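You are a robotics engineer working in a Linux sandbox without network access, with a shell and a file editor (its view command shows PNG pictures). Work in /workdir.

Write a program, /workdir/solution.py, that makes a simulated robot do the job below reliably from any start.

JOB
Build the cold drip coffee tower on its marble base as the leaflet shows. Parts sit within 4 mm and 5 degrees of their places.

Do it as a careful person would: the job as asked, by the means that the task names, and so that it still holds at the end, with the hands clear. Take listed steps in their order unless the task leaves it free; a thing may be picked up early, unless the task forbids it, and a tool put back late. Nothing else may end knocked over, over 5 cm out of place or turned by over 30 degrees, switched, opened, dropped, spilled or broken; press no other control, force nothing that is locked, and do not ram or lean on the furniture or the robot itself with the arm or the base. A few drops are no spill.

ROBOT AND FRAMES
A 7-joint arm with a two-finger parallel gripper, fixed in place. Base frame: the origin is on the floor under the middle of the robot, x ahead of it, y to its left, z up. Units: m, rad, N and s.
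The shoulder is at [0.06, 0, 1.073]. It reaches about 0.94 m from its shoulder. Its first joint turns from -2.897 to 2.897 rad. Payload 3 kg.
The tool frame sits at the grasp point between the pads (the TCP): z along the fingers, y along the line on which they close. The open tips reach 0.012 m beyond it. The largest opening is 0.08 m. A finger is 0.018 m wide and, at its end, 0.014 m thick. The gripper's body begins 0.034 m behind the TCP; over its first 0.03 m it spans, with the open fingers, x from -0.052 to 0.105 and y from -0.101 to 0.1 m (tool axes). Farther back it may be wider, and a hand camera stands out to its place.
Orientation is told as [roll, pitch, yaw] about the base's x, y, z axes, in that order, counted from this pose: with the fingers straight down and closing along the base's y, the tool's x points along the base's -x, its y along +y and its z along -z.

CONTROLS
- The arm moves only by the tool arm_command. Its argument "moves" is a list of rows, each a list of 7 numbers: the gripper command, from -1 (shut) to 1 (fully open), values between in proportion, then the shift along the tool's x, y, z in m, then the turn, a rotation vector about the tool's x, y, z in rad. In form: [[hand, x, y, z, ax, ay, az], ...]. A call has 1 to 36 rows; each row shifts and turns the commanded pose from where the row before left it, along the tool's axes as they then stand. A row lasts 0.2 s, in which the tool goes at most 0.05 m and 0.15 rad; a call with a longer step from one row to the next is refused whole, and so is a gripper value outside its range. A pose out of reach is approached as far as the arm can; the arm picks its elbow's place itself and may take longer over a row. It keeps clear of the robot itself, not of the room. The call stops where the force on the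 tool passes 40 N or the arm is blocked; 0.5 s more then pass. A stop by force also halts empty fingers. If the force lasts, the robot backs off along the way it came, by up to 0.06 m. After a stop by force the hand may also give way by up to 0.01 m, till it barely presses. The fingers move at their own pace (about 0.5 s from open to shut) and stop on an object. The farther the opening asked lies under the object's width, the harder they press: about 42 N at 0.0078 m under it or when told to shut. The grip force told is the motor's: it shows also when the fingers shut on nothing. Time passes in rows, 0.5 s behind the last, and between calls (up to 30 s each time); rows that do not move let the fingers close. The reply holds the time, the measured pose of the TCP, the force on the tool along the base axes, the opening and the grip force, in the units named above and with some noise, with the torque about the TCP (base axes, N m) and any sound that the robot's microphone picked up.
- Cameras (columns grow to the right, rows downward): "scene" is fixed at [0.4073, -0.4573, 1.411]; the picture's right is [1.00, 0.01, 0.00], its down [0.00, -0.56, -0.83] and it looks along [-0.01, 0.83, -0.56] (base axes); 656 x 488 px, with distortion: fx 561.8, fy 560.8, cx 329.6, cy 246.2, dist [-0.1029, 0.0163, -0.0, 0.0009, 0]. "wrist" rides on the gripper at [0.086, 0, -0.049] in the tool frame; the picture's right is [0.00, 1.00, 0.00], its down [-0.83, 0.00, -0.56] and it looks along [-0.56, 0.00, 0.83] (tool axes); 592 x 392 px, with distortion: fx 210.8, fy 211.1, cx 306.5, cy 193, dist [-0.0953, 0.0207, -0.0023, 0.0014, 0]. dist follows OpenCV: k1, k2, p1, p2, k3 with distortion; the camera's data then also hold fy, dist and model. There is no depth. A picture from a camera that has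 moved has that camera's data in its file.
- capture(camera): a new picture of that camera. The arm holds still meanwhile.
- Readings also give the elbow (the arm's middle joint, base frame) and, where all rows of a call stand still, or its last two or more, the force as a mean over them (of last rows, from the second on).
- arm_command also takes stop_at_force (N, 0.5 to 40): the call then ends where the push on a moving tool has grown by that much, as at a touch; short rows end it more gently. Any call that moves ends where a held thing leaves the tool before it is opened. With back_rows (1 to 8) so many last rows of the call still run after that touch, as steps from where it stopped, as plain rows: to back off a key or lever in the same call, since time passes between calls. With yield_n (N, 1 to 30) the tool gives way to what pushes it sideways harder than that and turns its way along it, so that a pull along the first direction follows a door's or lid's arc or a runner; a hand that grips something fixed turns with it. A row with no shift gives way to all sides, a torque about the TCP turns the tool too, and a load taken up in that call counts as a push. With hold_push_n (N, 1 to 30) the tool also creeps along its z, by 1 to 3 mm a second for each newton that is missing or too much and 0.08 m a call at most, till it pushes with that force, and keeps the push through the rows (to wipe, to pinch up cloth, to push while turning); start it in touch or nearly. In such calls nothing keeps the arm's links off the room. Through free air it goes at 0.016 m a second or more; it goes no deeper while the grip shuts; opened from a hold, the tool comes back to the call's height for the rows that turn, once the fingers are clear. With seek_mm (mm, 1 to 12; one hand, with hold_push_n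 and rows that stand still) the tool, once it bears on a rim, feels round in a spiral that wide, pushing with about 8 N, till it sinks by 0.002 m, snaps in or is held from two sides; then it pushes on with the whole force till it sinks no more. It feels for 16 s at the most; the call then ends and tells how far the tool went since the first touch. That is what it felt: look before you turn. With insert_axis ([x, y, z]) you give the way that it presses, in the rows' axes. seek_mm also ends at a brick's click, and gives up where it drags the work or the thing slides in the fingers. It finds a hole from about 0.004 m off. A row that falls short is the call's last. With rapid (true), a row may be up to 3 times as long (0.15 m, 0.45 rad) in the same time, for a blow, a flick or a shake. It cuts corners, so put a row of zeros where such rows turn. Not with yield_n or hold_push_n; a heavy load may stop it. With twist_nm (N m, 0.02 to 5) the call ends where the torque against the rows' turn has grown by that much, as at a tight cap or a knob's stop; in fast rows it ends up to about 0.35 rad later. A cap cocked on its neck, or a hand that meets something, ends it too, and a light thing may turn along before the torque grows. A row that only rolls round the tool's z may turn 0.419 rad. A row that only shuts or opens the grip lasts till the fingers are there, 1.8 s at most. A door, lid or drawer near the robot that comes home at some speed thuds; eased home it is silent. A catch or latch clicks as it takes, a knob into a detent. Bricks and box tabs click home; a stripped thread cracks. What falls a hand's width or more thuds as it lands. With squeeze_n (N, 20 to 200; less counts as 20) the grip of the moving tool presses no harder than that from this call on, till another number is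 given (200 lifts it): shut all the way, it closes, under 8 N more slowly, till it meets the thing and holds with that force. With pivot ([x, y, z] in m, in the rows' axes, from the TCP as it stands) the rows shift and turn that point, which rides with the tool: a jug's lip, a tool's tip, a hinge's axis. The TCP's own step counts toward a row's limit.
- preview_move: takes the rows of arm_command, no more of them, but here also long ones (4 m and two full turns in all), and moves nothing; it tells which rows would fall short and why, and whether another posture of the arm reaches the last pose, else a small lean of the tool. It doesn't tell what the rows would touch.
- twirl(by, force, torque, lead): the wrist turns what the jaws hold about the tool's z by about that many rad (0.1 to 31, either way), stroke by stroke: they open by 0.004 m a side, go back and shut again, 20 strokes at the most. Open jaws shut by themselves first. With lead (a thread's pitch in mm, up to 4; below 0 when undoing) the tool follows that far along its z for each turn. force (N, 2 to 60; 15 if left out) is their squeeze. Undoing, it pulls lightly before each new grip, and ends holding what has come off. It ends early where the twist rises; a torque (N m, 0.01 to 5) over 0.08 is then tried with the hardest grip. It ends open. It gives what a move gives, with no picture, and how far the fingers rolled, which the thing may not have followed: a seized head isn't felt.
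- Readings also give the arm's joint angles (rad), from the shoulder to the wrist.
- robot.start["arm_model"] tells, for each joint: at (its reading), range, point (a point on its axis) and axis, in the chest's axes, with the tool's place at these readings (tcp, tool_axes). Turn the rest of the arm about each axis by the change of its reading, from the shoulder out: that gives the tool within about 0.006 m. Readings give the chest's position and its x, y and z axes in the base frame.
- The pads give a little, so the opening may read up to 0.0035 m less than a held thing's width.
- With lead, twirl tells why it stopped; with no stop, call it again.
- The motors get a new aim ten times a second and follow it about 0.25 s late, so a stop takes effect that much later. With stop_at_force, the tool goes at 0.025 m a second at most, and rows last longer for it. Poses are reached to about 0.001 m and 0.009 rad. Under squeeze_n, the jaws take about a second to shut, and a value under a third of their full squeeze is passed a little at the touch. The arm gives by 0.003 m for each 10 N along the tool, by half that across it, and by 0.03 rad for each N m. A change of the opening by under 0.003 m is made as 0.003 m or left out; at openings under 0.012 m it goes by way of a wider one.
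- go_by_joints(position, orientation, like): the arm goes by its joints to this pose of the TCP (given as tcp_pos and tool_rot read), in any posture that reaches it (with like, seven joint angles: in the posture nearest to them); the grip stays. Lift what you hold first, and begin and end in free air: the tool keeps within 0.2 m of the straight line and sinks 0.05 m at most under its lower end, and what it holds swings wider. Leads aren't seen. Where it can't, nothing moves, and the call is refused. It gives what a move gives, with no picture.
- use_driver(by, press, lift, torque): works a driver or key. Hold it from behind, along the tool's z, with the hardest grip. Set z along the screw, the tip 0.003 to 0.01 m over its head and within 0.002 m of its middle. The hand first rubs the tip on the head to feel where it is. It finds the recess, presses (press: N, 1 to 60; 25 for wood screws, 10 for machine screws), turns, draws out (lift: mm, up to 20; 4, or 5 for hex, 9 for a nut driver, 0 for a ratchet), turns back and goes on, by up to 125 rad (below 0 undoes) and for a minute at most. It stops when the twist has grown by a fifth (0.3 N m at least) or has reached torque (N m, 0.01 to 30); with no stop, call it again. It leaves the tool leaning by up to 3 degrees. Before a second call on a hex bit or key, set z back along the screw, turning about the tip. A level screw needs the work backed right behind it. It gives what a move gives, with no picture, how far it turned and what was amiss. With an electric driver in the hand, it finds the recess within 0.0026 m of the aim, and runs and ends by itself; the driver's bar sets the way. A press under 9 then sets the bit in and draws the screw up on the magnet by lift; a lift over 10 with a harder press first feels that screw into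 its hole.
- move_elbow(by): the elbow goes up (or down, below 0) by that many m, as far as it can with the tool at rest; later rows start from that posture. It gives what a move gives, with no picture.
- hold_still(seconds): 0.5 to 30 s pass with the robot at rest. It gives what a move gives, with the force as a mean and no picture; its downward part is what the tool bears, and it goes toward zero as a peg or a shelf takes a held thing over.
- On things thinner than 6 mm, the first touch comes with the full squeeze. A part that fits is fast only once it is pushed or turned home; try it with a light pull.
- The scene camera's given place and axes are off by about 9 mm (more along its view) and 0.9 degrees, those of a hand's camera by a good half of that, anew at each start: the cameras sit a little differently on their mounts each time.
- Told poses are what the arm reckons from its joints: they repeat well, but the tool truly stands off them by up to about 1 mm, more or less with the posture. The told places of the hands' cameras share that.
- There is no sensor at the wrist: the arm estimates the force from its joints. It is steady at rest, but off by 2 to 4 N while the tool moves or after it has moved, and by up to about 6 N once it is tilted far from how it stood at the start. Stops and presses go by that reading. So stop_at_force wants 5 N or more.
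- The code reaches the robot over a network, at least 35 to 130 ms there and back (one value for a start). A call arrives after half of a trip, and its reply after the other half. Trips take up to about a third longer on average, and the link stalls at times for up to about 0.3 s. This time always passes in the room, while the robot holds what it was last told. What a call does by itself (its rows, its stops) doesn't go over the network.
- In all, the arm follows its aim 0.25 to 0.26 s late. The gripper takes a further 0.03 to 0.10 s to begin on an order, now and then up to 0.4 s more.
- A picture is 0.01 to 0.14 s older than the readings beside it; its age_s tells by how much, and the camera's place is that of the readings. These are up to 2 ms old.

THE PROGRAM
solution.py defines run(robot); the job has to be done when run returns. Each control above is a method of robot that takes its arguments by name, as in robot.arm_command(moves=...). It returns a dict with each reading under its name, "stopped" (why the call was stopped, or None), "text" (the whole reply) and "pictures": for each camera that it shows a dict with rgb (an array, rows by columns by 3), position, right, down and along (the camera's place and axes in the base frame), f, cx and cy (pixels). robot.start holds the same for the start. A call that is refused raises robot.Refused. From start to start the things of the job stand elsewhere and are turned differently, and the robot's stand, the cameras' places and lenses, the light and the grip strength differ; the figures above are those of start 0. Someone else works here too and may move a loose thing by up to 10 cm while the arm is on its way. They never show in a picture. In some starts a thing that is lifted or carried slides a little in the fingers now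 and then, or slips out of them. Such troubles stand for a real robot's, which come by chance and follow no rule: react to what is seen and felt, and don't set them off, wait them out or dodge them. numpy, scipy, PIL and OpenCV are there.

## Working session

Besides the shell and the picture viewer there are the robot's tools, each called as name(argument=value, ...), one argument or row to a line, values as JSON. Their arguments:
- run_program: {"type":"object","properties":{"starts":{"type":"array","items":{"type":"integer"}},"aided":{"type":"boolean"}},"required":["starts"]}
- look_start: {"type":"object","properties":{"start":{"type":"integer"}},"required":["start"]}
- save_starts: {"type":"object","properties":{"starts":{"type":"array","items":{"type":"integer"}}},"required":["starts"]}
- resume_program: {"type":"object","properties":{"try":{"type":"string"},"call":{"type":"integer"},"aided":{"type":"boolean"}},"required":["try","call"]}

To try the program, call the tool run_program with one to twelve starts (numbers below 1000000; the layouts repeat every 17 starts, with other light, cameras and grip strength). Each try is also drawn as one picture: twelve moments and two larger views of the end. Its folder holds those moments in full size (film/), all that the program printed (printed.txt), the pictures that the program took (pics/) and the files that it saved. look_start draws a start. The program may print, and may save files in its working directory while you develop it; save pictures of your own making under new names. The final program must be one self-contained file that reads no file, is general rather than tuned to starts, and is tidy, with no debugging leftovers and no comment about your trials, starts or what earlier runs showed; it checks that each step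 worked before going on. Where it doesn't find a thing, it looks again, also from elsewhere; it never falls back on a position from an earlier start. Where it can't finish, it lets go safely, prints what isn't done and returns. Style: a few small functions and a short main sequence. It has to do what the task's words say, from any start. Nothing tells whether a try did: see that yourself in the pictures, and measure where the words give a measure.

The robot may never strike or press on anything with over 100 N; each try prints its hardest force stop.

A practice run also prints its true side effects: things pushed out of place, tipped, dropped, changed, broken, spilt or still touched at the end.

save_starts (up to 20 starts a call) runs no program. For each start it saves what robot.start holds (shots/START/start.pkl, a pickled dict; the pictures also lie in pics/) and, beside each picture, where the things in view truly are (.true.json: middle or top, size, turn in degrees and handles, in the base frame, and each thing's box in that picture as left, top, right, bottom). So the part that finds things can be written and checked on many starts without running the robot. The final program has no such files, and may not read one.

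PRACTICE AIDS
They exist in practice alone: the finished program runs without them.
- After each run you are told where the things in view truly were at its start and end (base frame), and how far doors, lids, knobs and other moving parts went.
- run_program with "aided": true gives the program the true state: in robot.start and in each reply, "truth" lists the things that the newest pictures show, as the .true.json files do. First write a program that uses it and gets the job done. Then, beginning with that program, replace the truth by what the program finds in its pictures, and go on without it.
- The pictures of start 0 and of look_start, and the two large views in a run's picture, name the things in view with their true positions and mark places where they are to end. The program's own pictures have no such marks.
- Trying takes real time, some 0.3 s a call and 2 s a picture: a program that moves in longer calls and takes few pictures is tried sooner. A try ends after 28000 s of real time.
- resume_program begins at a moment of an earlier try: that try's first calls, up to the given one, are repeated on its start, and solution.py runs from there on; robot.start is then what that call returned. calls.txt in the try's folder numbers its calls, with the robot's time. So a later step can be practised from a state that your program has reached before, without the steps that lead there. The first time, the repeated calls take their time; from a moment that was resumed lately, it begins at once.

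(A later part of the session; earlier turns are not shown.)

```bash
cd /workdir && cat src/a_geometry.py
```

```text
"""Builds the cold drip coffee tower on its marble base.

The wrist camera finds each part by its colours and measures it by laying the part's
outline over the edges in the pictures. Grips and paths are chosen for clearance, and
each part is measured in the hand, set in by feel and looked at before the next one.
"""
from collections import Counter, defaultdict, namedtuple
from contextlib import suppress
from dataclasses import dataclass, replace
from functools import lru_cache
from itertools import combinations, product

import cv2
import numpy as np
from numpy.linalg import inv, norm
from scipy.ndimage import gaussian_filter1d, maximum_filter
from scipy.spatial.transform import Rotation

MM = 0.001
TABLE = 0.74
SHOULDER = np.array([0.06, 0.0, 1.073])
UP = np.array([0.0, 0.0, 1.0])


class Trouble(Exception):
    """A step did not go as planned."""


# ---------------------------------------------------------------- poses (4 x 4 matrices)

def frame(p=(0, 0, 0), R=np.eye(3)):
    T = np.eye(4)
    T[:3, :3], T[:3, 3] = R, p
    return T


def twist(d):
    return frame(d[:3], Rotation.from_rotvec(d[3:6]).as_matrix())


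def upright(p, yaw=0.0):
    return twist([*p, 0, 0, yaw])


def tool_pose(p, yaw, lean=0.0, roll=0.0):
    """Fingers down, turned by yaw; a positive lean swings the tips forward."""
    return frame(p, Rotation.from_euler("xyz", [roll, -lean, yaw]).as_matrix() * [-1, 1, -1])


def out_of(T, P):
    return P @ T[:3, :3].T + T[:3, 3]


def into(T, P):
    return (P - T[:3, 3]) @ T[:3, :3]


def unit(v):
    return v / np.maximum(norm(v, axis=-1, keepdims=True), 1e-12)


def heading(v):
    return np.arctan2(v[1], v[0])


def wrap(angle, low=-np.pi):
    return (angle - low) % (2 * np.pi) + low


def polar(radius, azimuth, z):
    return np.array([SHOULDER[0] + radius * np.cos(azimuth), SHOULDER[1] + radius * np.sin(azimuth), z])


def apart(A, B):
    """Horizontal distance between two poses."""
    return norm(A[:2, 3] - B[:2, 3])


def angle_between(A, B):
    return Rotation.from_matrix(A[:3, :3].T @ B[:3, :3]).magnitude()


def tilt(T):
    return np.arccos(np.clip(T[2, 2], -1, 1))


def lattice(low, high, step):
    axes = [np.linspace(a, b, int(np.ceil((b - a) / step)) + 1) for a, b in zip(low, high)]
    return np.stack(np.meshgrid(*axes, indexing="ij"), -1)


# ---------------------------------------------------------------- the kit (sizes in mm)

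def circle(r, z, x=0):
    """Points and tangents of a level circle."""
    a = np.linspace(0, 2 * np.pi, int(np.clip(2 * r, 24, 64)), endpoint=False)
    return np.c_[(x + r * np.cos(a)) * MM, r * np.sin(a) * MM, z * MM + 0 * a, -np.sin(a), np.cos(a), 0 * a]


def lines(x, y, z):
    """Points and tangents of a level rectangle with these half sizes."""
    sides = [[a, s * y, z, 1e3, 0, 0] for s in (-1, 1) for a in np.arange(3 - x, x, 6)]
    ends = [[s * x, b, z, 0, 1e3, 0] for s in (-1, 1) for b in np.arange(3 - y, y, 6)]
    return np.array(sides + ends) * MM


def patch(inner, outer, z, x=0, y=0):
    """Points at height z whose distance from a rectangle (or a point) lies in this band."""
    P = lattice((-x - outer, -y - outer, z), (x + outer, y + outer, z), 2 + x / 20).reshape(-1, 3)
    distance = norm(np.maximum(abs(P[:, :2]) - (x, y), 0), axis=1)
    return P[(distance >= inner) & (distance <= outer)] * MM


def strip(left, right, front, back):
    """Points on the table within these bounds, and their mirror images."""
    P = lattice((left, front, 0), (right, back, 0), 3).reshape(-1, 3) * MM
    return np.r_[P, P * [-1, 1, 1]]


@dataclass(eq=False)
class Shape:
    name: str
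    height: float
    blocks: np.ndarray              # footprint, as rounded rectangles: half x, half y, radius
    edges: np.ndarray               # creases that show in pictures: points and tangents
    paint: list                     # what it looks like from above: colour, weight, points
    profile: np.ndarray = None      # (radius, height) from foot to top, for turned parts
    opaque: bool = True
    bore: float = 0.0

    def gap(self, Q):
        """Distance of points (in the shape's frame) from the footprint, negative inside."""
        d = abs(Q[..., None, :2]) - self.blocks[:, :2]
        return (norm(np.maximum(d, 0), axis=-1) + np.minimum(d.max(-1), 0) - self.blocks[:, 2]).min(-1)

    def radius(self, z):
        return np.interp(z, self.profile[:, 1], self.profile[:, 0])

    def contains(self, Q):
        r, z = norm(Q[..., :2], axis=-1), Q[..., 2]
        gap = self.gap(Q) if self.profile is None else r - self.radius(z)
        return (gap < -0.3 * MM) & (r >= self.bore) & (z > 0.2 * MM) & (z < self.height - 0.2 * MM)

    def outline(self, eye):
        """The creases and, as seen from eye, the silhouette."""
        if self.profile is None:
            return self.edges
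        z = np.arange(1.3 * MM, self.height, 2 * MM)
        r = self.radius(z)
        slope = (self.radius(z + 0.1 * MM) - r) / (0.1 * MM)
        cosine = (r - slope * (z - eye[2])) / max(norm(eye[:2]), 1e-6)
        z, r, slope, cosine = (np.tile(v[abs(cosine) < 0.97], 2) for v in (z, r, slope, cosine))
        a = heading(eye) + np.arccos(cosine) * np.repeat([1, -1], len(z) // 2)
        c, s = np.cos(a), np.sin(a)
        return np.r_[self.edges, np.c_[r * c, r * s, z, unit(np.c_[slope * c, slope * s, np.ones(len(z))])]]


def turned(name, profile, circles, paint, opaque=True):
    profile = np.array(profile) * MM
    return Shape(name, profile[-1, 1], np.array([[0, 0, profile[:, 0].max()]]),
                 np.vstack([circle(*c) for c in circles]), paint, profile, opaque)


def flat(name, height, blocks, edges, paint, **more):
    return Shape(name, height * MM, np.array(blocks) * MM, np.vstack(edges), paint, **more)


def shelf_edges(z):
    ring, sides, ends = circle(43, z), lines(85, 17, z), np.r_[circle(17, z, 85), circle(17, z, -85)]
    return np.r_[circle(27.8, z), ring[abs(ring[:, 1]) > 19 * MM], ends[abs(ends[:, 0]) > 85 * MM],
                 sides[(abs(sides[:, 0]) > 42 * MM) & (sides[:, 3] > 0)]]


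BASE = flat("base", 30, [(110, 60, 0)],
            [lines(110, 60, 30), circle(40.5, 36), circle(45, 36), circle(6.05, 30, 85), circle(6.05, 30, -85)],
            [("pale", 1, patch(0, 5, 30, 100, 50)), ("pale", -1, patch(12, 25, 30, 110, 60)),
             ("pale", -0.3, patch(41, 45, 36))])
SHELF = flat("shelf", 12, [(0, 0, 43), (85, 0, 17)],
             [shelf_edges(12), shelf_edges(0), circle(6.1, 12, 85), circle(6.1, 12, -85)],
             [("dark", 0.5, patch(30, 41, 10)), ("dark", 1, patch(0, 12, 10, 85)),
              ("dark", -0.5, patch(0, 20, 6)), ("dark", -0.5, patch(26, 32, 6, 85))], bore=27.8 * MM)
RACK = flat("rack", 28, [(100, 50, 0)], [lines(100, 50, 28)], [])
PLATE = flat("card's foot", 2, [(210, 92, 0)], [lines(210, 92, 2)],
             [("pale", 0.3, strip(0, 200, -85, -30)), ("wood", -1, strip(0, 208, -90, -60)),
              ("wood", 0.5, strip(0, 208, -116, -96)), ("wood", 0.4, strip(214, 230, -90, -30)),
              ("wood", -0.4, strip(190, 206, -90, -30))])
BOARD = flat("card", 297, [(210, 4, 0)], [[e for e in lines(210, 297, 0)[:, [0, 2, 1, 3, 5, 4]] if e[2] > 0]], [])
PROPS = flat("card's props", 218, [(128, 30, 0)], [np.zeros((0, 6))], [], opaque=False)
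OVERHANG = flat("card's top edge", 260, [(210, 4, 0)], [np.zeros((0, 6))], [], opaque=False)
CARAFE = turned("carafe", [(37, 0), (38.8, 3), (38.8, 46), (27.3, 64), (28, 65), (28, 77), (27, 77), (27, 82)],
                [(27.5, 64.9), (27.6, 76.8), (38.6, 1.4), (29.1, 81.9)],
                [("black", 1, patch(26.5, 29, 71)), ("black", -1, patch(36, 44, 71)), ("pale", 0.3, patch(0, 24, 30))],
                opaque=False)
POST = turned("post", [(4.8, 0), (5.5, 2), (5.5, 26), (12.7, 26), (12.7, 136)],
              [(12.1, 135.6), (6.7, 135.7), (12.6, 26.3), (5, 0)],
              [("dark", 0.6, patch(0, 11, 136)), ("dark", 0.4, patch(0, 9, 80)), ("dark", -0.6, patch(17, 24, 136))])
CUP = turned("cup", [(26.5, 0), (26.5, 34), (32.6, 34), (32.6, 39), (27, 39), (27, 72)],
             [(27, 38.7), (32.5, 38.8), (32.6, 34.1), (27, 72), (24.8, 72), (26.7, 1.9)],
             [("brass", 1, patch(27, 32, 37)), ("pale", 0.5, patch(0, 20, 37))], opaque=False)
FILTER = turned("filter", [(22.3, 0), (22.3, 4.5), (2.4, 4.5), (2.4, 39), (6.8, 45), (6.8, 55), (6.2, 57)],
                [(22.6, 4.8), (6.5, 56.5)],
                [("pale", 1, patch(0, 20, 4)), ("pale", -1, patch(26, 33, 4))])
DISH = turned("dish", [(23, 0), (23, 6), (28, 6), (28, 18)], [(28, 18), (24.8, 18), (27.9, 6.8)],
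              [("pale", 1, patch(0, 26, 14)), ("pale", -1, patch(34, 41, 14))])
FINIAL = turned("finial", [(5.1, 0), (5.7, 2), (5.7, 26), (12.9, 26), (13, 29.5), (7, 31), (10.8, 37),
                           (10.8, 46), (10, 49), (4.8, 52)],
                [(5.1, 0), (12.8, 25.7), (12.9, 29.5), (9.8, 35.2), (10.4, 48)],
                [("brass", 1, patch(0, 9, 42)), ("brass", 0.3, patch(0, 10, 28)), ("brass", -1, patch(18, 26, 35))])
BOWL = turned("bowl", [(26.8, 0), (26.8, 22), (46, 36), (46, 85)],
              [(45.9, 85), (43.9, 85), (44.9, 34.8), (6.2, 25.8), (9.9, 25.8)],
              [("pale", 1, patch(16, 40, 45)), ("pale", -0.7, patch(0, 8, 20)), ("pale", -0.4, patch(52, 60, 70))],
              opaque=False)
NEEDLE = turned("needle", [(2.5, 0), (3.9, 12), (3.9, 51.5), (7.7, 57), (7.7, 70), (7, 71)], [(7.4, 70.5), (7.55, 56.2)],
                [("red", 1, patch(0, 6, 63)), ("red", -1, patch(14, 22, 63))])
LID = turned("lid", [(42, 0), (42, 7), (47.7, 7), (47.7, 13), (11, 14), (11, 29), (9, 32)],
             [(47.6, 7.6), (47.6, 12.8), (10.2, 30.2)],
             [("dark", 1, patch(18, 45, 13)), ("dark", -1, patch(54, 62, 8)), ("brass", 0.3, patch(0, 9, 26))])
KIT = [BASE, SHELF, SHELF, LID, POST, POST, POST, POST, NEEDLE, CARAFE, CUP, FINIAL, FINIAL, DISH, FILTER, BOWL]
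# The tilts (rad) at which a part comes to rest if it falls over.
TILTS = {CARAFE: [0.93, 1.25, 1.57], POST: [1.57], CUP: [1.39, 1.75], FILTER: [1.87],
         FINIAL: [1.7], BOWL: [1.08], NEEDLE: [1.49]}

# How each part is gripped (mm): height of the fingertips, their distance from its axis,
# the width there, the opening to come with, the opening to let go with; the most lean (rad).
Grip = namedtuple("Grip", "tips offset width opening release lean")
GRIPS = {CARAFE: Grip(65, 0, 56, 76, 70, 0.45), POST: Grip(111, 0, 26, 37, 37, 0.6),
         SHELF: Grip(1.5, 35.2, 15, 32, 28, 0.3), CUP: Grip(49, 0, 54, 72, 68, 0.45),
         FILTER: Grip(49, 0, 13.5, 30, 16, 0.15), DISH: Grip(7.5, 0, 56, 72, 68, 0.45),
         FINIAL: Grip(34, 0, 21, 38, 36, 0.6), BOWL: Grip(62, 43.2, 4, 26, 22, 0.45),
         NEEDLE: Grip(55, 0, 16, 32, 26, 0.3), LID: Grip(16.5, 0, 22, 40, 40, 0.45)}
# To lay it out better, a fallen bowl or finial can also be taken by its foot, and a finial from end to end.
FOOT_GRIPS = {BOWL: Grip(9, 0, 54, 72, 68, 0), FINIAL: Grip(10, 0, 11, 30, 24, 0)}
END_GRIP = Grip(26, 0, 52, 66, 64, 0)

# The leaflet's steps, numbered from 1 (0 is the base): the steps a part rests on, the place
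# of its foot on them (mm), how deep it goes in, and the step whose hole it must find as well.
Step = namedtuple("Step", "shape on x z depth below", defaults=[[]])
STEPS = [Step(CARAFE, [0], 0, 30, 6), Step(POST, [0], 85, 4, 26), Step(POST, [0], -85, 4, 26),
         Step(SHELF, [2, 3], 0, 136, 0), Step(CUP, [4], 0, -22, 34), Step(FILTER, [5], 0, 4, 68),
         Step(DISH, [5], 0, 65.5, 6), Step(POST, [4], 85, -14, 26, [2]), Step(POST, [4], -85, -14, 26, [3]),
         Step(SHELF, [8, 9], 0, 136, 0), Step(FINIAL, [10], 85, -14, 26, [8]), Step(FINIAL, [10], -85, -14, 26, [9]),
         Step(BOWL, [10], 0, -10, 22), Step(NEEDLE, [13], 0, 4, 22), Step(LID, [13], 0, 78, 7)]


@dataclass(eq=False)
class Part:
    shape: Shape
    T: np.ndarray               # pose of the middle of its foot; in the tool frame while it is held
    held: bool = False

    def pose(self, tool):
        return tool @ self.T if self.held else self.T

    @property
    def middle(self):
        return self.T[:3, 3] + self.T[:3, 2] * self.shape.height / 2

    @property
    def fallen(self):
        return self.T[2, 2] < 0.7

    @property
    def rule(self):
        """Of a held part: the grip that it is held by."""
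        by_foot = self.shape in FOOT_GRIPS and inv(self.T)[2, 3] < 20 * MM
        return END_GRIP if abs(self.T[1, 2]) > 0.9 else (FOOT_GRIPS if by_foot else GRIPS)[self.shape]

    @property
    def top(self):
        return self.T[2, 3] + self.shape.height * max(self.T[2, 2], 0) + self.shape.blocks[0, 2] * self.fallen

    def distance(self, P):
        """Of points from the part, negative inside. Unless it has fallen, it counts as solid down to the table."""
        Q = into(self.T, P)
        gap, above = self.shape.gap(Q), Q[..., 2] - self.shape.height
        if self.fallen:
            gap, above = norm(Q[..., :2], axis=-1) - self.shape.radius(Q[..., 2]), np.maximum(above, -Q[..., 2])
        return np.hypot(np.maximum(gap, 0), np.maximum(above, 0)) + np.minimum(np.maximum(gap, above), 0)

    def gap(self, P):
        """The same, seen from above."""
        return self.distance(P * [1, 1, 0] + UP * self.middle[2])


def resting(shape, place, yaw, tip):
    """The pose of a round part on the table, with its middle over the place and tipped toward yaw."""
    T = upright([*place[:2], TABLE], yaw) @ twist([0, 0, 0, 0, tip, 0])
    lift = (shape.profile @ [np.sin(tip), -np.cos(tip)]).max()
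    return frame(UP * lift - T[:3, 2] * [1, 1, 0] * shape.height / 2) @ T


def hand_boxes(opening):
    """Corner pairs, in the tool frame, of the fingers (first six), the body and the camera."""
    w = opening / 2 / MM
    finger = np.array([[(-9, w, -4), (9, w + 14.5, 12)], [(-10, w + 3, -17), (10, w + 23, -4)],
                       [(-11, w + 8, -34), (11, w + 30, -17)]])
    body = [[(-21, -101, -60), (21, 101, -34)], [(-26, -103, -114), (26, 103, -60)],
            [(-33, -98, -156), (33, 98, -114)], [(-45, -32, -160), (45, 32, -110)],
            [(-53, -17, -84), (-21, 17, -45)], [(26, -8, -102), (80, 8, -68)], [(76, -15, -87), (109, 15, -48)]]
    return np.r_[finger, np.sort(finger * [1, -1, 1], axis=1), body] * MM


def seat(step, tower):
    """Where the step's part belongs, given the parts already in the tower."""
    feet = [out_of(tower[i].T, np.array([step.x, 0, step.z]) * MM) for i in step.on]
    return upright(np.mean(feet, 0), heading(feet[0] - feet[-1]))
```

```bash
cd /workdir && cat src/c_planning.py src/d_arm.py
```

```text
# ---------------------------------------------------------------- planning

# From each joint to the next, and on to the TCP; the joints turn about z and y by turns.
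LINKS = np.array([[0, 0, 0], [0, 0, 0], [0.0825, 0, 0.316], [-0.0825, 0, 0.384], [0, 0, 0], [-0.088, 0, 0], [0, 0, 0.207]])
UPPER_ARM, FOREARM, STRETCH = norm(LINKS[2]), norm(LINKS[3]), 0.706
# The joints are kept off their stops, and the wrist off the straight pose in which it locks.
LIMITS = np.array([[-2.7, 2.7], [-1.6, 1.6], [-1, 1], [0.7, 2.97], [-2.6, 2.6], [0.2, 3.0], [-3.5, 1.9]])


def tool_at(angles):
    T = frame(SHOULDER)
    for i, (angle, link) in enumerate(zip(angles, LINKS)):
        T = T @ twist(angle * np.eye(6)[5 - i % 2]) @ frame(link)
    return T


def arm_joints(T):
    """Elbow, wrist, flange and the forearm's axis for this tool pose, with the elbow up."""
    axis = T[:3, 2]
    wrist = flange = T[:3, 3] - LINKS[6, 2] * axis
    for _ in range(5):
        x, y, z = wrist - SHOULDER
        d, slope = norm([x, y, z]), np.arctan2(z, np.hypot(x, y))
        rise, fall = (np.arccos(max(min((a * a + d * d - b * b) / (2 * a * d), 1), -1))
                      for a, b in ((UPPER_ARM, FOREARM), (FOREARM, UPPER_ARM)))
        upper, fore = (np.array([x, y, np.hypot(x, y) * np.tan(a)]) * np.cos(a) / np.hypot(x, y)
                       for a in (slope + rise, slope - fall + np.arctan(LINKS[3, 0] / LINKS[3, 2])))
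        across = fore - axis * (axis @ fore)
        wrist = flange + LINKS[5, 0] * across / norm(across)
    return SHOULDER + UPPER_ARM * upper, wrist, flange, fore


def posture(T):
    """The joint angles for this tool pose, with the elbow up."""
    elbow, wrist, _, fore = arm_joints(T)
    swing = heading(wrist - SHOULDER)
    upper, lower = (np.arctan2(v[0] * np.cos(swing) + v[1] * np.sin(swing), v[2]) for v in (elbow - SHOULDER, fore))
    upper, lower = upper - np.arctan(LINKS[2, 0] / LINKS[2, 2]), wrap(lower, 0)
    roll, bend, spin = (Rotation.from_euler("ZY", [swing, lower]).inv() * Rotation.from_matrix(T[:3, :3])).as_euler("ZYZ")
    return np.array([swing, upper, 0, lower - upper, roll, bend, wrap(spin, LIMITS[6].mean() - np.pi)])


def orientation(T):
    return Rotation.from_matrix(T[:3, :3] * [-1, 1, -1]).as_euler("xyz")


def coordinates(T):
    """Radius, azimuth, height, yaw from the azimuth and lean of a tool pose."""
    (_, pitch, yaw), azimuth = orientation(T), heading(T[:3, 3] - SHOULDER)
    return np.array([norm((T[:3, 3] - SHOULDER)[:2]), azimuth, T[2, 3], wrap(yaw - azimuth, -2.35), -pitch])


def from_coordinates(radius, azimuth, z, turn, lean):
    return tool_pose(polar(radius, azimuth, z), azimuth + turn, lean)


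def reachable(T):
    angles = posture(T)
    within = (LIMITS[:, 0] < angles) & (angles < LIMITS[:, 1])
    return within.all() and norm(tool_at(angles)[:3, 3] - T[:3, 3]) < 5 * MM and T[2, 2] < -0.55


def raised(T, height):
    """The pose lifted by this much, and drawn in as far as the arm's reach demands."""
    T = frame(UP * height) @ T
    arm = arm_joints(T)[1] - SHOULDER
    excess = norm(arm[:2]) - np.sqrt(max(STRETCH ** 2 - arm[2] ** 2, 0.04))
    return frame(-unit(arm * [1, 1, 0]) * max(excess, 0)) @ T


@lru_cache
def hand_points(opening):
    """Points on the skin of the hand; the fourth column is 1 on the fingers."""
    points = []
    for i, (low, high) in enumerate(hand_boxes(opening)):
        P = lattice(low, high, 9 * MM if high[2] > -50 * MM else 15 * MM).reshape(-1, 3)
        P = P[((P == high) | (P == low) & [True, True, False]).any(1)]
        points.append(np.c_[P, np.full(len(P), i < 6)])
    return np.vstack(points)


def arm_spheres(T):
    elbow, wrist, flange, _ = arm_joints(T)
    left, back = np.cross(unit(flange - wrist), T[:3, 2]), unit(elbow - wrist)
    links = [(elbow, wrist, 0.062, 14), (wrist, flange, 0.06, 4), (flange, T[:3, 3] - 0.14 * T[:3, 2], 0.05, 4),
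             (wrist + 0.08 * left, wrist + 0.07 * left + 0.14 * back, 0.056, 6)]
    return np.vstack([np.c_[np.linspace(a, b, n), np.full(n, r)] for a, b, r, n in links])


def clearance(T, opening, scene, load=None, touched=()):
    """Least distance of the hand, the arm and its load from the table and the scene.
    The fingers and the load may come close to the table and to what is to be touched."""
    hand, spheres = hand_points(opening), arm_spheres(T)
    P = np.r_[spheres[:, :3], out_of(T, hand[:, :3])]
    if load is not None:
        ring = load.shape.edges[::2, :3] * [1, 1, 0]
        P = np.vstack([P] + [out_of(T @ load.T, ring + UP * z) for z in np.linspace(0, load.shape.height, 3)])
    radius, close = np.zeros(len(P)), np.ones(len(P), bool)
    radius[:len(spheres)] = spheres[:, 3]
    close[:len(spheres) + len(hand)] = np.r_[np.zeros(len(spheres)), hand[:, 3]]
    room = min(0.04, (P[:, 2] - radius - TABLE)[~close].min())
    for part in scene:
        bound = part.shape.blocks.sum(1).max() + part.shape.height * np.sin(tilt(part.T)) + room + radius
        near = (P[:, 2] - radius < part.top + room + 0.01) & (abs(P[:, 0] - part.T[0, 3]) < bound)
        near &= (abs(P[:, 1] - part.T[1, 3]) < bound) & ~(close & (part in touched))
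        if near.any():
            room = min(room, (part.distance(P[near]) - radius[near]).min())
    return room


def column_clearance(T, opening, scene, load, touched, enough):
    """Clearance at a working pose and on the way up from it."""
    if not all(map(reachable, (T, frame(UP * 0.04) @ T, raised(T, max(1.1 - T[2, 3], 0.04))))):
        return -1.0
    room = clearance(T, opening, scene, None, touched)
    for height in (0.04, 0.08, 0.12, 0.17, 0.23, 0.3):
        above = raised(T, height)
        if room > enough and (height == 0.04 or apart(above, T) > MM):
            room = min(room, clearance(above, opening, [p for p in scene if p not in touched], load))
    return room


def best_pose(poses, room_at):
    """Of (awkwardness, pose) pairs the one that best trades comfort against clearance,
    with its clearance. room_at(pose, enough) may stop early once it falls under enough."""
    ample, worth = 14 * MM, 4 / (14 * MM)
    best, best_room, best_merit = None, -1.0, -np.inf
    for awkward, pose in sorted(poses, key=lambda item: item[0]):
        enough = max((best_merit + awkward) / worth, 0)
        if enough >= ample:
            break
        room = room_at(pose, enough)
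        if room > enough:
            best, best_room, best_merit = pose, room, min(room, ample) * worth - awkward
    return best, best_room


def awkwardness(T):
    return 0.12 * coordinates(T)[3] ** 2 + 1.5 * (np.pi - tilt(T))


def fingertips(T, opening=0.0):
    """The height of the fingers' lowest corner."""
    return T[2, 3] - abs(T[2, :3]) @ [9 * MM, opening / 2 + 14.5 * MM, 12 * MM]


def standing_grips(part, rack):
    """Grips all round the part; some are square to the rack, as the narrow gaps are."""
    grip, square = GRIPS[part.shape], heading((part if part.shape is SHELF else rack).T[:, 0])
    turns, leans = np.radians(np.arange(0, 360, 10)), np.arange(-4, 5) * 0.15
    for turn, lean, aside in product(turns, leans, {grip.offset, -grip.offset}):
        if abs(lean) <= grip.lean + 0.01 and (part.shape is not SHELF or abs(np.cos(turn)) > 0.7):
            height = (grip.tips + 12 * np.cos(lean) + 9 * abs(np.sin(lean))) * MM
            yield tool_pose(part.T[:3, 3] + UP * height, square + turn, lean) @ frame([0, aside * MM, 0])


def fallen_grips(part):
    """Grips across the part's axis, from straight above or slanting from either end."""
    grip, leans = GRIPS[part.shape], tilt(part.T) + np.arange(-9, 10) * 0.1
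    places = [(grip.tips + part.shape.height / MM) / 2] + [90, 60] * (part.shape is POST)
    ways = list(product([grip], places, leans[(leans > 0) & (leans < 2.4)]))
    if foot := FOOT_GRIPS.get(part.shape):
        ways += product([foot], [foot.tips], leans[leans > 1.6])
    rolls = np.arange(5) * np.pi / 5 if tilt(part.T) > 3 else (0, -0.25, 0.25)
    for (grip, z, lean), roll, flip in product(ways, rolls, (0, np.pi)):
        for aside in {grip.offset, -grip.offset}:
            T = part.T @ tool_pose(UP * z * MM, roll, lean) @ upright([0, aside * MM, -4 * MM], flip)
            lift = max(TABLE + 1.5 * MM - fingertips(T, grip.opening * MM), 2 * MM)
            if lift * -T[2, 2] < 4.5 * MM:      # else the pads would hold it by their very tips
                yield frame(UP * lift) @ T
    if part.shape is FINIAL and tilt(part.T) < 3:
        for side, lean in product((-np.pi / 2, np.pi / 2), np.arange(-5, 6) * 0.15):
            T = tool_pose(part.middle, heading(part.T[:, 2]) + side, lean)
            yield frame(UP * (TABLE + 1.5 * MM - fingertips(T))) @ T


def standoff(part, grip):
    """Where the open fingers are clear of the part, before and after this grip."""
    if part.fallen:
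        return grip @ frame(-0.04 * UP)
    return frame(UP * (part.top + 0.013 - fingertips(grip))) @ grip


def beneath(shape, T, scene):
    """The parts that one of this shape stands on or in at T."""
    return [p for p in scene if p.shape in KIT and p.gap(T[:3, 3]) < 0
            or shape is SHELF and p.shape is POST and apart(p.T, T) < 0.09 and p.top < T[2, 3] + 5 * MM]


def plan_placing(load, goal, scene, enough=0.0):
    """The tool pose that puts the held part at the goal, and its clearance."""
    if Part(load.shape, goal).fallen:       # it is rolled so that the fingers stand level
        ways = [goal @ upright((0, 0, 0), -heading(load.T[2]))]
    else:
        turns = np.radians(range(0, 360, 180 if load.shape is SHELF else 15))
        ways = [upright(goal[:3, 3], turn) @ frame(R=goal[:3, :3]) for turn in turns]
    touched, opening = beneath(load.shape, goal, scene), load.rule.release * MM
    return best_pose([(awkwardness(T), T) for T in ways @ inv(load.T)],
                     lambda T, least: column_clearance(T, opening, scene, load, touched, max(least, enough)))


def plan_grip(part, goal, scene, tried=()):
    """A tool pose that grips the part and can also put it at the goal, and its clearance.
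    Poses like those that were tried before come last."""
    others, rack = [p for p in scene if p is not part], next(p for p in scene if p.shape is RACK)
    grips, touched = fallen_grips(part) if part.fallen else standing_grips(part, rack), [part]
    if not part.fallen:
        touched += beneath(part.shape, part.T, others) + [rack] * (part.shape in (POST, NEEDLE, FINIAL))

    def room_at(T, enough):
        load = Part(part.shape, inv(T) @ part.T, held=True)
        room = min(column_clearance(pose, load.rule.opening * MM, others + [part], load, touched, enough)
                   for pose in [T] + [standoff(part, T)] * int(part.fallen))
        return room if room <= enough else min(room, plan_placing(load, goal, others, enough)[1])

    def cost(T):
        return awkwardness(T) + 2 * sum(apart(T, old) < 0.01 and angle_between(T, old) < 0.5 for old in tried)
    return best_pose([(cost(T), T) for T in grips], room_at)


def plan_move(part, goals, scene, tried=()):
    """Grip, clearance and goal for that one of the goals to which the part is best taken."""
    return max(((*plan_grip(part, goal, scene, tried), goal) for goal in goals),
               key=lambda plan: plan[1], default=(None, -1.0, None))


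def choose(shape, goal, loose, rest, tried=()):
    """Grip, clearance and part for that one of the loose parts of this shape which is best got at.
    One that sits askew on the goal has to be taken first."""
    parts = [part for part in loose if part.shape is shape]
    plans = [(*plan_grip(part, goal, loose + rest, tried), part)
             for part in [p for p in parts if apart(p.T, goal) < 0.02] or parts]
    return max(plans, key=lambda plan: plan[1], default=(None, -1.0, None))


def rehearse(steps, tower, loose, fixed):
    """Goes through the steps in thought. Returns the clearance that each loose part will have."""
    rooms = {}
    for step in steps:
        goal = seat(step, tower)
        _, room, part = choose(step.shape, goal, [p for p in loose if p not in rooms], tower + fixed)
        if part:
            rooms[part] = room
        tower = tower + [Part(step.shape, goal)]
    return rooms


def roomiest(spots, scene, shape):
    """A few poses on these spots, well apart, where the shape stands farthest from all else."""
    poses = []
    for _ in range(5):
        gaps = np.min([part.gap(spots) for part in scene + [Part(shape, T) for T in poses]], 0)
        if len(spots) and gaps.max() > shape.blocks.sum(1).max() + 0.015:
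            poses.append(upright(spots[gaps.argmax()]))
    return poses


def vantage(T, scene):
    """The pose, raised as far as it takes to keep well clear of the scene."""
    T = raised(T, 0)
    while clearance(T, 0.0, scene) < 0.03:
        T = raised(T, 0.02)
    return T


def shaft(T, level):
    """Poses from T up to this level, as straight up as the arm's reach allows."""
    height = level - T[2, 3]
    return [T] + [raised(T, h) for h in np.linspace(0, height, int(height / 0.045) + 2)[1:] if h > MM]


def sweep(start, goal, step):
    """Evenly spaced postures from one tool pose to another, at most step apart in any joint."""
    a, b = posture(start), posture(goal)
    return np.linspace(a, b, int(abs(b - a).max() / step) + 2)


def crossing(start, goal, opening, scene, load):
    """The lowest level at which the arm can swing from above start to above goal."""
    for level in np.arange(max(start[2, 3], goal[2, 3], 0.92 + (norm(load.T[:3, 3]) if load else 0)), 1.36, 0.025):
        postures = sweep(shaft(start, level)[-1], shaft(goal, level)[-1], 0.05)
        if all(clearance(tool_at(angles), opening, scene, load) > 0.025 for angles in postures):
            return level
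    raise Trouble("there is no clear way for the arm")


# ---------------------------------------------------------------- moving

SQUEEZE, TOUCH = 45, 8      # N


class Arm:
    """Moves the tool to poses in the base frame and takes wrist pictures."""

    def __init__(self, robot):
        self.robot, self.hand = robot, 1.0
        self.load = None            # the held part
        self.read(robot.start)
        self.aim = self.pose        # the commanded pose
        self.trim = np.zeros(3)     # what has to be added to it to make up for friction
        picture = robot.start["pictures"]["wrist"]
        axes = Rotation.from_matrix(np.c_[picture["right"], picture["down"], picture["along"]])
        self.mount = inv(self.pose) @ frame(picture["position"], axes.as_matrix())

    def read(self, reply):
        """Takes in a reply and checks the hold. Returns whether the call ran to its end."""
        (roll, pitch, yaw), stopped = reply["tool_rot"], reply.get("stopped") or ""
        self.pose, self.opening = tool_pose(reply["tcp_pos"], yaw, -pitch, roll), reply["gripper_width"]
        self.force = np.array(reply["contact_force"])  #D
        if stopped:
            D.log("touch" if "as much as was asked" in stopped else stopped[:90], self.force, self.pose[:3, 3])  #D
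            self.aim = self.pose
        if self.load and (self.opening < MM or "left the tool" in stopped):
            name, self.load, self.aim = self.load.shape.name, None, self.pose
            raise Trouble(f"the {name} has slipped out of the fingers")
        return not stopped

    def move(self, poses, rest=0, **options):
        """Follows the poses, then rests for some rows. Returns whether nothing stopped it."""
        rows = []
        for pose in poses:
            step, self.aim = inv(self.aim) @ pose, pose
            turn = Rotation.from_matrix(step[:3, :3]).as_rotvec()
            count = int(max(norm(step[:3, 3]) / 0.049, norm(turn) / 0.148)) + 1
            shifts = Rotation.from_rotvec(-np.outer(range(count), turn) / count).apply(step[:3, 3])
            rows += [[*shift / count, *turn / count] for shift in shifts]
        rows = [[self.hand, *map(float, row)] for row in rows + [[0] * 6] * rest]
        return all(self.read(self.robot.arm_command(moves=rows[first:first + 36], squeeze_n=SQUEEZE, **options))
                   for first in range(0, len(rows), 36))

    def go(self, poses, **options):
        """Moves through free air and makes sure of arriving."""
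        for _ in range(4):
            free = self.move(poses, rest=2, **options)
            shift, turn = norm((poses[-1] - self.pose)[:3, 3]), angle_between(poses[-1], self.pose)
            if free and shift < 2 * MM and turn < 0.02:
                return
            D.log("miss", shift * 1000, turn, coordinates(poses[-1]), coordinates(self.pose))  #D
            self.aim, poses = self.pose, poses[-1:]
            if not free or shift > 0.02:
                break
        raise Trouble("the arm did not get where it was sent")

    def swing(self, goal):
        """Goes to the goal by the joints, which also keeps the elbow up."""
        for angles in sweep(self.pose, goal, 1.2)[1:]:
            pose = tool_at(angles)
            reply = self.robot.go_by_joints(position=pose[:3, 3].tolist(), orientation=orientation(pose).tolist(),
                                            like=angles.tolist())
            if not self.read(reply):
                raise Trouble("the arm was stopped on its way")
            self.aim = pose

    def settle(self, pose, tip):
        """Brings tip, a point in the tool frame, exactly where the pose has it. The joints
        stick on tiny corrections, so the same short approach is repeated with a new trim.
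        Returns whether nothing was in the way."""
        aside = frame(2 * MM * (UP + unit(np.cross(UP, pose[:3, 3] - SHOULDER))))
        self.trim = np.zeros(3)
        for attempt in range(6):
            if not self.move([aside @ frame(self.trim) @ pose, frame(self.trim) @ pose], stop_at_force=TOUCH):
                return False
            miss = out_of(self.pose, tip) - out_of(pose, tip)
            D.step(self, pose, tip)  #D
            if norm(miss[:2]) < (0.25 + 0.05 * attempt) * MM:
                break
            self.trim -= 0.8 * np.clip(miss, -1.5 * MM, 1.5 * MM)
        self.trim[2] = self.aim[2, 3] - self.pose[2, 3]
        return True

    def lower(self, poses):
        """Steps down through the poses. Returns whether nothing was in the way."""
        for pose in poses:
            free = self.move([frame(self.trim) @ pose], stop_at_force=TOUCH)
            D.step(self, pose, None)  #D
            if not free or self.pose[2, 3] - pose[2, 3] > 1.8 * MM:
                return False
        return True

    def rise(self, height):
        self.move([frame(UP * height) @ self.aim], stop_at_force=2 * TOUCH)

    def grip(self, opening):
        self.hand = float(np.clip(opening / 0.04 - 1, -1, 1))
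        if not self.move([], rest=3):       # a stop halts the fingers too
            self.move([], rest=3)

    def look(self):
        picture = self.robot.capture(camera="wrist")["pictures"]["wrist"]
        return View(picture, self.pose, self.opening, self.mount)
```

```bash
cd /workdir && cat dev/p9.py dev/p10.py dev/p11.py dev/p6.py dev/edit.py dev/build.py dev/lint.py; ls runs | tail -30; df -h /workdir; free -m
```

```text
from n3 import *
import resource,faulthandler; faulthandler.enable(); faulthandler.dump_traceback_later(200,exit=True)
run=sys.argv[1]; t0=time.time()
def mark(s): print(s,round(time.time()-t0,1),'s',resource.getrusage(0).ru_maxrss//1024,'MB',flush=True)
nums=sorted(int(f.split('/')[-1][:-10]) for f in glob.glob(f'../runs/{run}/pics/*_wrist.png')); nums=[k for k in nums if k][:15]
mount=frame(CAMERA,RM); L=from_pics(run,nums,mount); az=np.median([heading(v.tool[:3,3]-SHOULDER) for v in L[:9]])
table=np.array([[polar(r,az+a,TABLE) for a in np.arange(-.6,.6,.02)] for r in np.arange(.42,.7,.01)])
b=Bench.__new__(Bench); b.tower,b.loose,b.fixed,b.spots,b.tried=[],[],[],[],[]; b.azimuth=az; b.table=table; b.origins=defaultdict(list)
class A: load=None
b.arm=A
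base=b.chart(L[:9]).guesses(BASE,1)[0][1]; mark('guess')
print(refine([base],L,[],leeway(10,5,0,.1),[.005]*3+[.012]*3,(8,8,5,3,2,1,.7,.7))); b.tower=[base]; mark('cal')
chart=b.chart(L[:9]); update(b,chart); mark('update'); print([s.name for s in b.missing])
rack=rack_under([p for p in b.loose if p.shape is POST]); b.fixed=[rack]+find_cards(chart,rack,b.parts); mark('cards'); b.spots=bare_spots(chart,b.loose); mark('spots')
def move(*a): mark('move'); sys.exit()
make_room(b); mark('room')
print(choose(CARAFE,seat(STEPS[0],b.tower),b.loose,b.tower+b.fixed)[1]); mark('choose')
from n3 import *
run='046_start213'; mount,chart,base=setup(run)
tower=[base]
for st in STEPS[:5]: tower.append(Part(st.shape,seat(st,tower)))
vs=from_pics(run,[325,330,334,338,344],mount); ims=[]
p=Part(FILTER,seat(STEPS[5],tower))
measure(tower,vs,tower+[p],leeway(1,.7,0,.006)); p.T=seat(STEPS[5],tower)
for v in vs:
    print(np.round(v.tool[:3,3],3),round(support_in(v,[p],tower),2),len(scan_all([p],[v],tower,1)[1]))
    a=overlay(p,v,tower,k=4); u=v.project(p.middle[None])[0].astype(int); x0,y0=np.clip(u-50,0,[592-100,392-100])
    ims.append(np.vstack([cv2.resize(a,(260,260)),cv2.resize(v.raw[y0:y0+100,x0:x0+100,::-1],(260,260),interpolation=cv2.INTER_CUBIC)]))
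q=replace(p); print(evidence([q],vs,tower),(q.T-p.T)[:3,3])
cv2.imwrite('../tmp/p1.png',np.hstack(ims))
# support at empty and filled seats, from the views after each placing
from n3 import *
import collections
E,F=collections.defaultdict(list),collections.defaultdict(list)
for run in sys.argv[1:]:
    mount,chart,base=setup(run)
    nums=sorted(int(f.split('/')[-1][:-10]) for f in glob.glob(f'../runs/{run}/pics/*_wrist.png')); nums=[n for n in nums if n]
    C=[l.split() for l in open(f'../runs/{run}/calls.txt')]; caps=[int(c[0]) for c in C if c[-1]=='capture']
    placed=[int(l.split()[0]) for l in open(f'../runs/{run}/log.txt') if ' placed ' in l]
    if len(placed)!=15: continue
    V=from_pics(run,[nums[caps.index(i)] for i in placed],mount); tower=[base]
    for k,st in enumerate(STEPS):
        for D_,vs in((E,V[max(k-2,0):k]),(F,V[k:k+1])):
            for v in vs:
                p=Part(st.shape,seat(st,tower)); D_[k].append(refit(p,swivels(p),[v],tower,leeway(.6,0,0,.01)))
        if k>=3:
            p=Part(st.shape,seat(st,tower)); E[k+100].append(evidence([p],V[k-3:k],tower))
        tower.append(Part(st.shape,seat(st,tower)))
for k,st in enumerate(STEPS): print(k+1,st.shape.name,'empty max %.2f'%max(E[k],default=0),'multi %.2f'%max(E[k+100],default=0),'filled min %.2f'%min(F[k]))
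# first-survey regression: p6.py out.txt run...
from n3 import *
for run in sys.argv[1:]:
    n=int(run.split('start')[1]); TP=true_parts(n)
    nums=sorted(int(f.split('/')[-1][:-10]) for f in glob.glob(f'../runs/{run}/pics/*_wrist.png')); nums=[k for k in nums if k][:15]
    mount=frame(CAMERA,RM); L=from_pics(run,nums,mount); az=np.median([heading(v.tool[:3,3]-SHOULDER) for v in L[:9]])
    table=np.array([[polar(r,az+a,TABLE) for a in np.arange(-.6,.6,.02)] for r in np.arange(.42,.7,.01)])
    G=Map(L[:9],polar(.6,az,0),.66,table).guesses(BASE,2); base=G[0][1]
    s=refine([base],L,[],leeway(10,5,0,.1),[.005]*3+[.012]*3,(8,8,5,3,2,1,.7,.7))
    c=Map(L[:9],polar(.6,az,0),.66,table); F=find(c,KIT[1:],[base],False)
    err=[min(apart(p.T,t.T) for t in TP if t.shape is p.shape)*1000 for p in F]
    # margin: true vs best false score per shape
    worst=[]
    for sh in dict.fromkeys(KIT[1:]):
        tr,fa=[],[0]
        for l,p in c.guesses(sh,3*KIT.count(sh)+3):
            e=evidence([p],c.views,[base]); d=min(apart(p.T,t.T) for t in TP if t.shape is sh)
            if d<.005: tr.append(e)
            elif all(o.gap(p.middle)>sh.blocks[0,2]/2 for o in F+[base]): fa.append(e)
        worst.append((min(tr,default=0),max(fa),sh.name))
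    posts=[p for p in F if p.shape is POST]; cards=find_cards(c,rack_under(posts),F+[base])[::4]
    print(run,'base %.2f/%.2f cal %.2f'%(G[0][0],G[1][0] if len(G)>1 else 0,s),'found',len(F),'err %.1f'%max(err),'mintrue %.2f %s'%min((w[0],w[2]) for w in worst),'maxfalse %.2f %s'%max((w[1],w[2]) for w in worst),'bowl %.2f %.2f'%worst[-1][:2],'cards',len(cards),'spots',len(bare_spots(c,F)),flush=True)
def edit(p,pairs):
    p='/workdir/'+p; s=open(p).read()
    for a,b in pairs:
        assert s.count(a)==1,(p,a,s.count(a))
        s=s.replace(a,b)
    open(p,'w').write(s)
def between(p,start,end,new):
    p='/workdir/'+p; s=open(p).read(); a=s.index(start); b=s.index(end,a+1)
    open(p,'w').write(s[:a]+new+s[b:])
import glob,sys,re
src=''.join(open(f).read() for f in sorted(glob.glob('/workdir/src/[a-z]_*.py')))
if sys.argv[1:]==['final']:
    src=''.join(l for l in src.splitlines(True) if not l.rstrip().endswith('#D'))
else:
    src=src.replace('\nMM = 0.001',"\nimport sys; sys.path.insert(0,'/workdir/dev')\nfrom dbg import D\nMM = 0.001",1)
open('/workdir/solution.py','w').write(src)
compile(src,'solution.py','exec'); print(len(src.splitlines()),'lines')
import ast,collections,re
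src=open('/workdir/solution.py').read(); t=ast.parse(src)
loads=collections.Counter(n.id for n in ast.walk(t) if isinstance(n,ast.Name) and isinstance(n.ctx,ast.Load))
attrs=collections.Counter(n.attr for n in ast.walk(t) if isinstance(n,ast.Attribute) and isinstance(n.ctx,ast.Load))
for n in t.body:
    names=[]
    if isinstance(n,(ast.FunctionDef,ast.ClassDef)): names=[n.name]
    elif isinstance(n,(ast.Import,ast.ImportFrom)): names=[a.asname or a.name for a in n.names]
    elif isinstance(n,ast.Assign): names=[m.id for tg in n.targets for m in ast.walk(tg) if isinstance(m,ast.Name)]
    for x in names:
        if not loads[x] and x!='run': print('unused top',x)
for f in ast.walk(t):
    if isinstance(f,ast.ClassDef):
        for m in f.body:
            if isinstance(m,ast.FunctionDef) and not attrs[m.name] and not m.name.startswith('__'): print('unused method',m.name)
    if isinstance(f,ast.FunctionDef):
        st={n.id for n in ast.walk(f) if isinstance(n,ast.Name) and isinstance(n.ctx,ast.Store)}|{a.arg for a in f.args.args}
        ld={n.id for n in ast.walk(f) if isinstance(n,ast.Name) and isinstance(n.ctx,ast.Load)}
        for x in st-ld-{'_'}: print('unused local',f.name,x)
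        if f.end_lineno-f.lineno>24: print('long',f.name,f.end_lineno-f.lineno)
for n in ast.walk(t):
    if isinstance(n,ast.Attribute) and isinstance(n.ctx,ast.Store) and not attrs[n.attr]: print('unused attr',n.attr)
for i,l in enumerate(src.splitlines(),1):
    if len(l)>124: print('wide',i,len(l))
print(re.findall(r'\bD\.|sys\.|open\(',src))
037_start194
044_start1056
044_start1068
044_start1072
044_start1102
044_start189
045_start195
045_start196
045_start197
045_start198
045_start199
045_start200
045_start201
045_start202
045_start203
045_start204
045_start205
045_start206
046_start207
046_start208
046_start209
046_start210
046_start211
046_start212
046_start213
046_start214
046_start215
046_start216
046_start217
046_start218
Filesystem      Size  Used Avail Use% Mounted on
/dev/vda        252G   14G   69G  17% /
               total        used        free      shared  buff/cache   available
Mem:            3984         354        3285          13         586        3630
Swap:              0           0           0
```

```bash
cd /workdir/dev && cat n3.py n0.py 2>/dev/null | head -80; OMP_NUM_THREADS=1 timeout 300 python3 p9.py 046_start215; python3 -c "
import resource, cv2, numpy, scipy.ndimage, scipy.spatial.transform
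print(resource.getrusage(0).ru_maxrss//1024)"
```

```text
from off import *
def from_pics(run,nums,mount):
    out=[]
    for n in nums:
        j=json.load(open(f'../runs/{run}/pics/{n:03d}_wrist.json')); j['rgb']=cv2.imread(f'../runs/{run}/pics/{n:03d}_wrist.png')[...,::-1]
        R=Rotation.from_matrix(np.c_[j['right'],j['down'],j['along']]).as_matrix()
        v=View(j,frame(j['position'],R)@inv(frame(CAMERA,RM)),0.0,mount); v.raw=j['rgb']; out.append(v)
    return out
def setup(run):
    nums=sorted(int(f.split('/')[-1][:-10]) for f in glob.glob(f'../runs/{run}/pics/*_wrist.png')); nums=[n for n in nums if n]
    mount=frame(CAMERA,RM); L=from_pics(run,nums[:15],mount); az=np.median([heading(v.tool[:3,3]-SHOULDER) for v in L[:9]])
    table=np.array([[polar(r,az+a,TABLE) for a in np.arange(-.6,.6,.02)] for r in np.arange(.42,.7,.01)])
    chart=lambda vs:Map(vs,polar(.6,az,0),.66,table); base=chart(L[:9]).guesses(BASE,1)[0][1]
    print('cal',refine([base],L,[],leeway(10,5,0,.1),[.005]*3+[.012]*3,(8,8,5,3,2,1,.7,.7)),base.T[:3,3]); return mount,chart,base
if __name__=='__main__':
    mount,chart,base=setup('032_start153')
    for nums in([631,635,639,643],[666,670,674,678],[691,695,699,703]):
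        vs=from_pics('032_start153',nums,mount); c=chart(vs)
        for tip in(0,np.pi):
            p=Part(FINIAL,resting(FINIAL,[.607,.409],0,tip)); print(round(tip),round(evidence([p],vs,[]),2),p.middle,end='; ')
        print([(p.middle,round(tilt(p.T),2)) for p in find(c,[FINIAL],[base],True)])
# extract light cases: run, from, to -> tmp/case_<tag>.pkl
from off import *
name,tag=sys.argv[1],sys.argv[2]; spans=[tuple(map(int,s.split('-'))) for s in sys.argv[3:]]
d=f'/workdir/runs/{name}'; C=pickle.load(open(d+'/calls.pkl','rb'))
class R: start=C[0][2]
job=Bench(R); arm=job.arm; first=[]; out={s:[] for s in spans}
for i,(nm,k,r) in enumerate(C[1:],1):
    if nm=='capture':
        rec=(r['pictures']['wrist'],arm.pose,arm.opening,r.get('truth',[]),i)
        if len(first)<15: first.append(rec)
        for s in spans:
            if s[0]<=i<=s[1]: out[s].append(rec)
    elif 'tcp_pos' in r: arm.read(r)
del C
L=[View(p,t,o,arm.mount) for p,t,o,_,_ in first]; base=job.chart(L[:9]).guesses(BASE,1)[0][1]
refine([base],L[:15],[],leeway(10,5,0,.1),[.005]*3+[.012]*3,(8,8,5,3,2,1,.7,.7))
pickle.dump((arm.mount,job.azimuth,list(out.values())),open(f'../tmp/case_{tag}.pkl','wb')); print([len(v) for v in out.values()])
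guess 1.8 s 452 MB
0.6386988086139104
cal 2.2 s 452 MB
update 10.8 s 476 MB
[]
cards 13.2 s 497 MB
spots 13.2 s 497 MB
room 22.5 s 497 MB
0.020515303341278185
choose 22.5 s 497 MB
78
```

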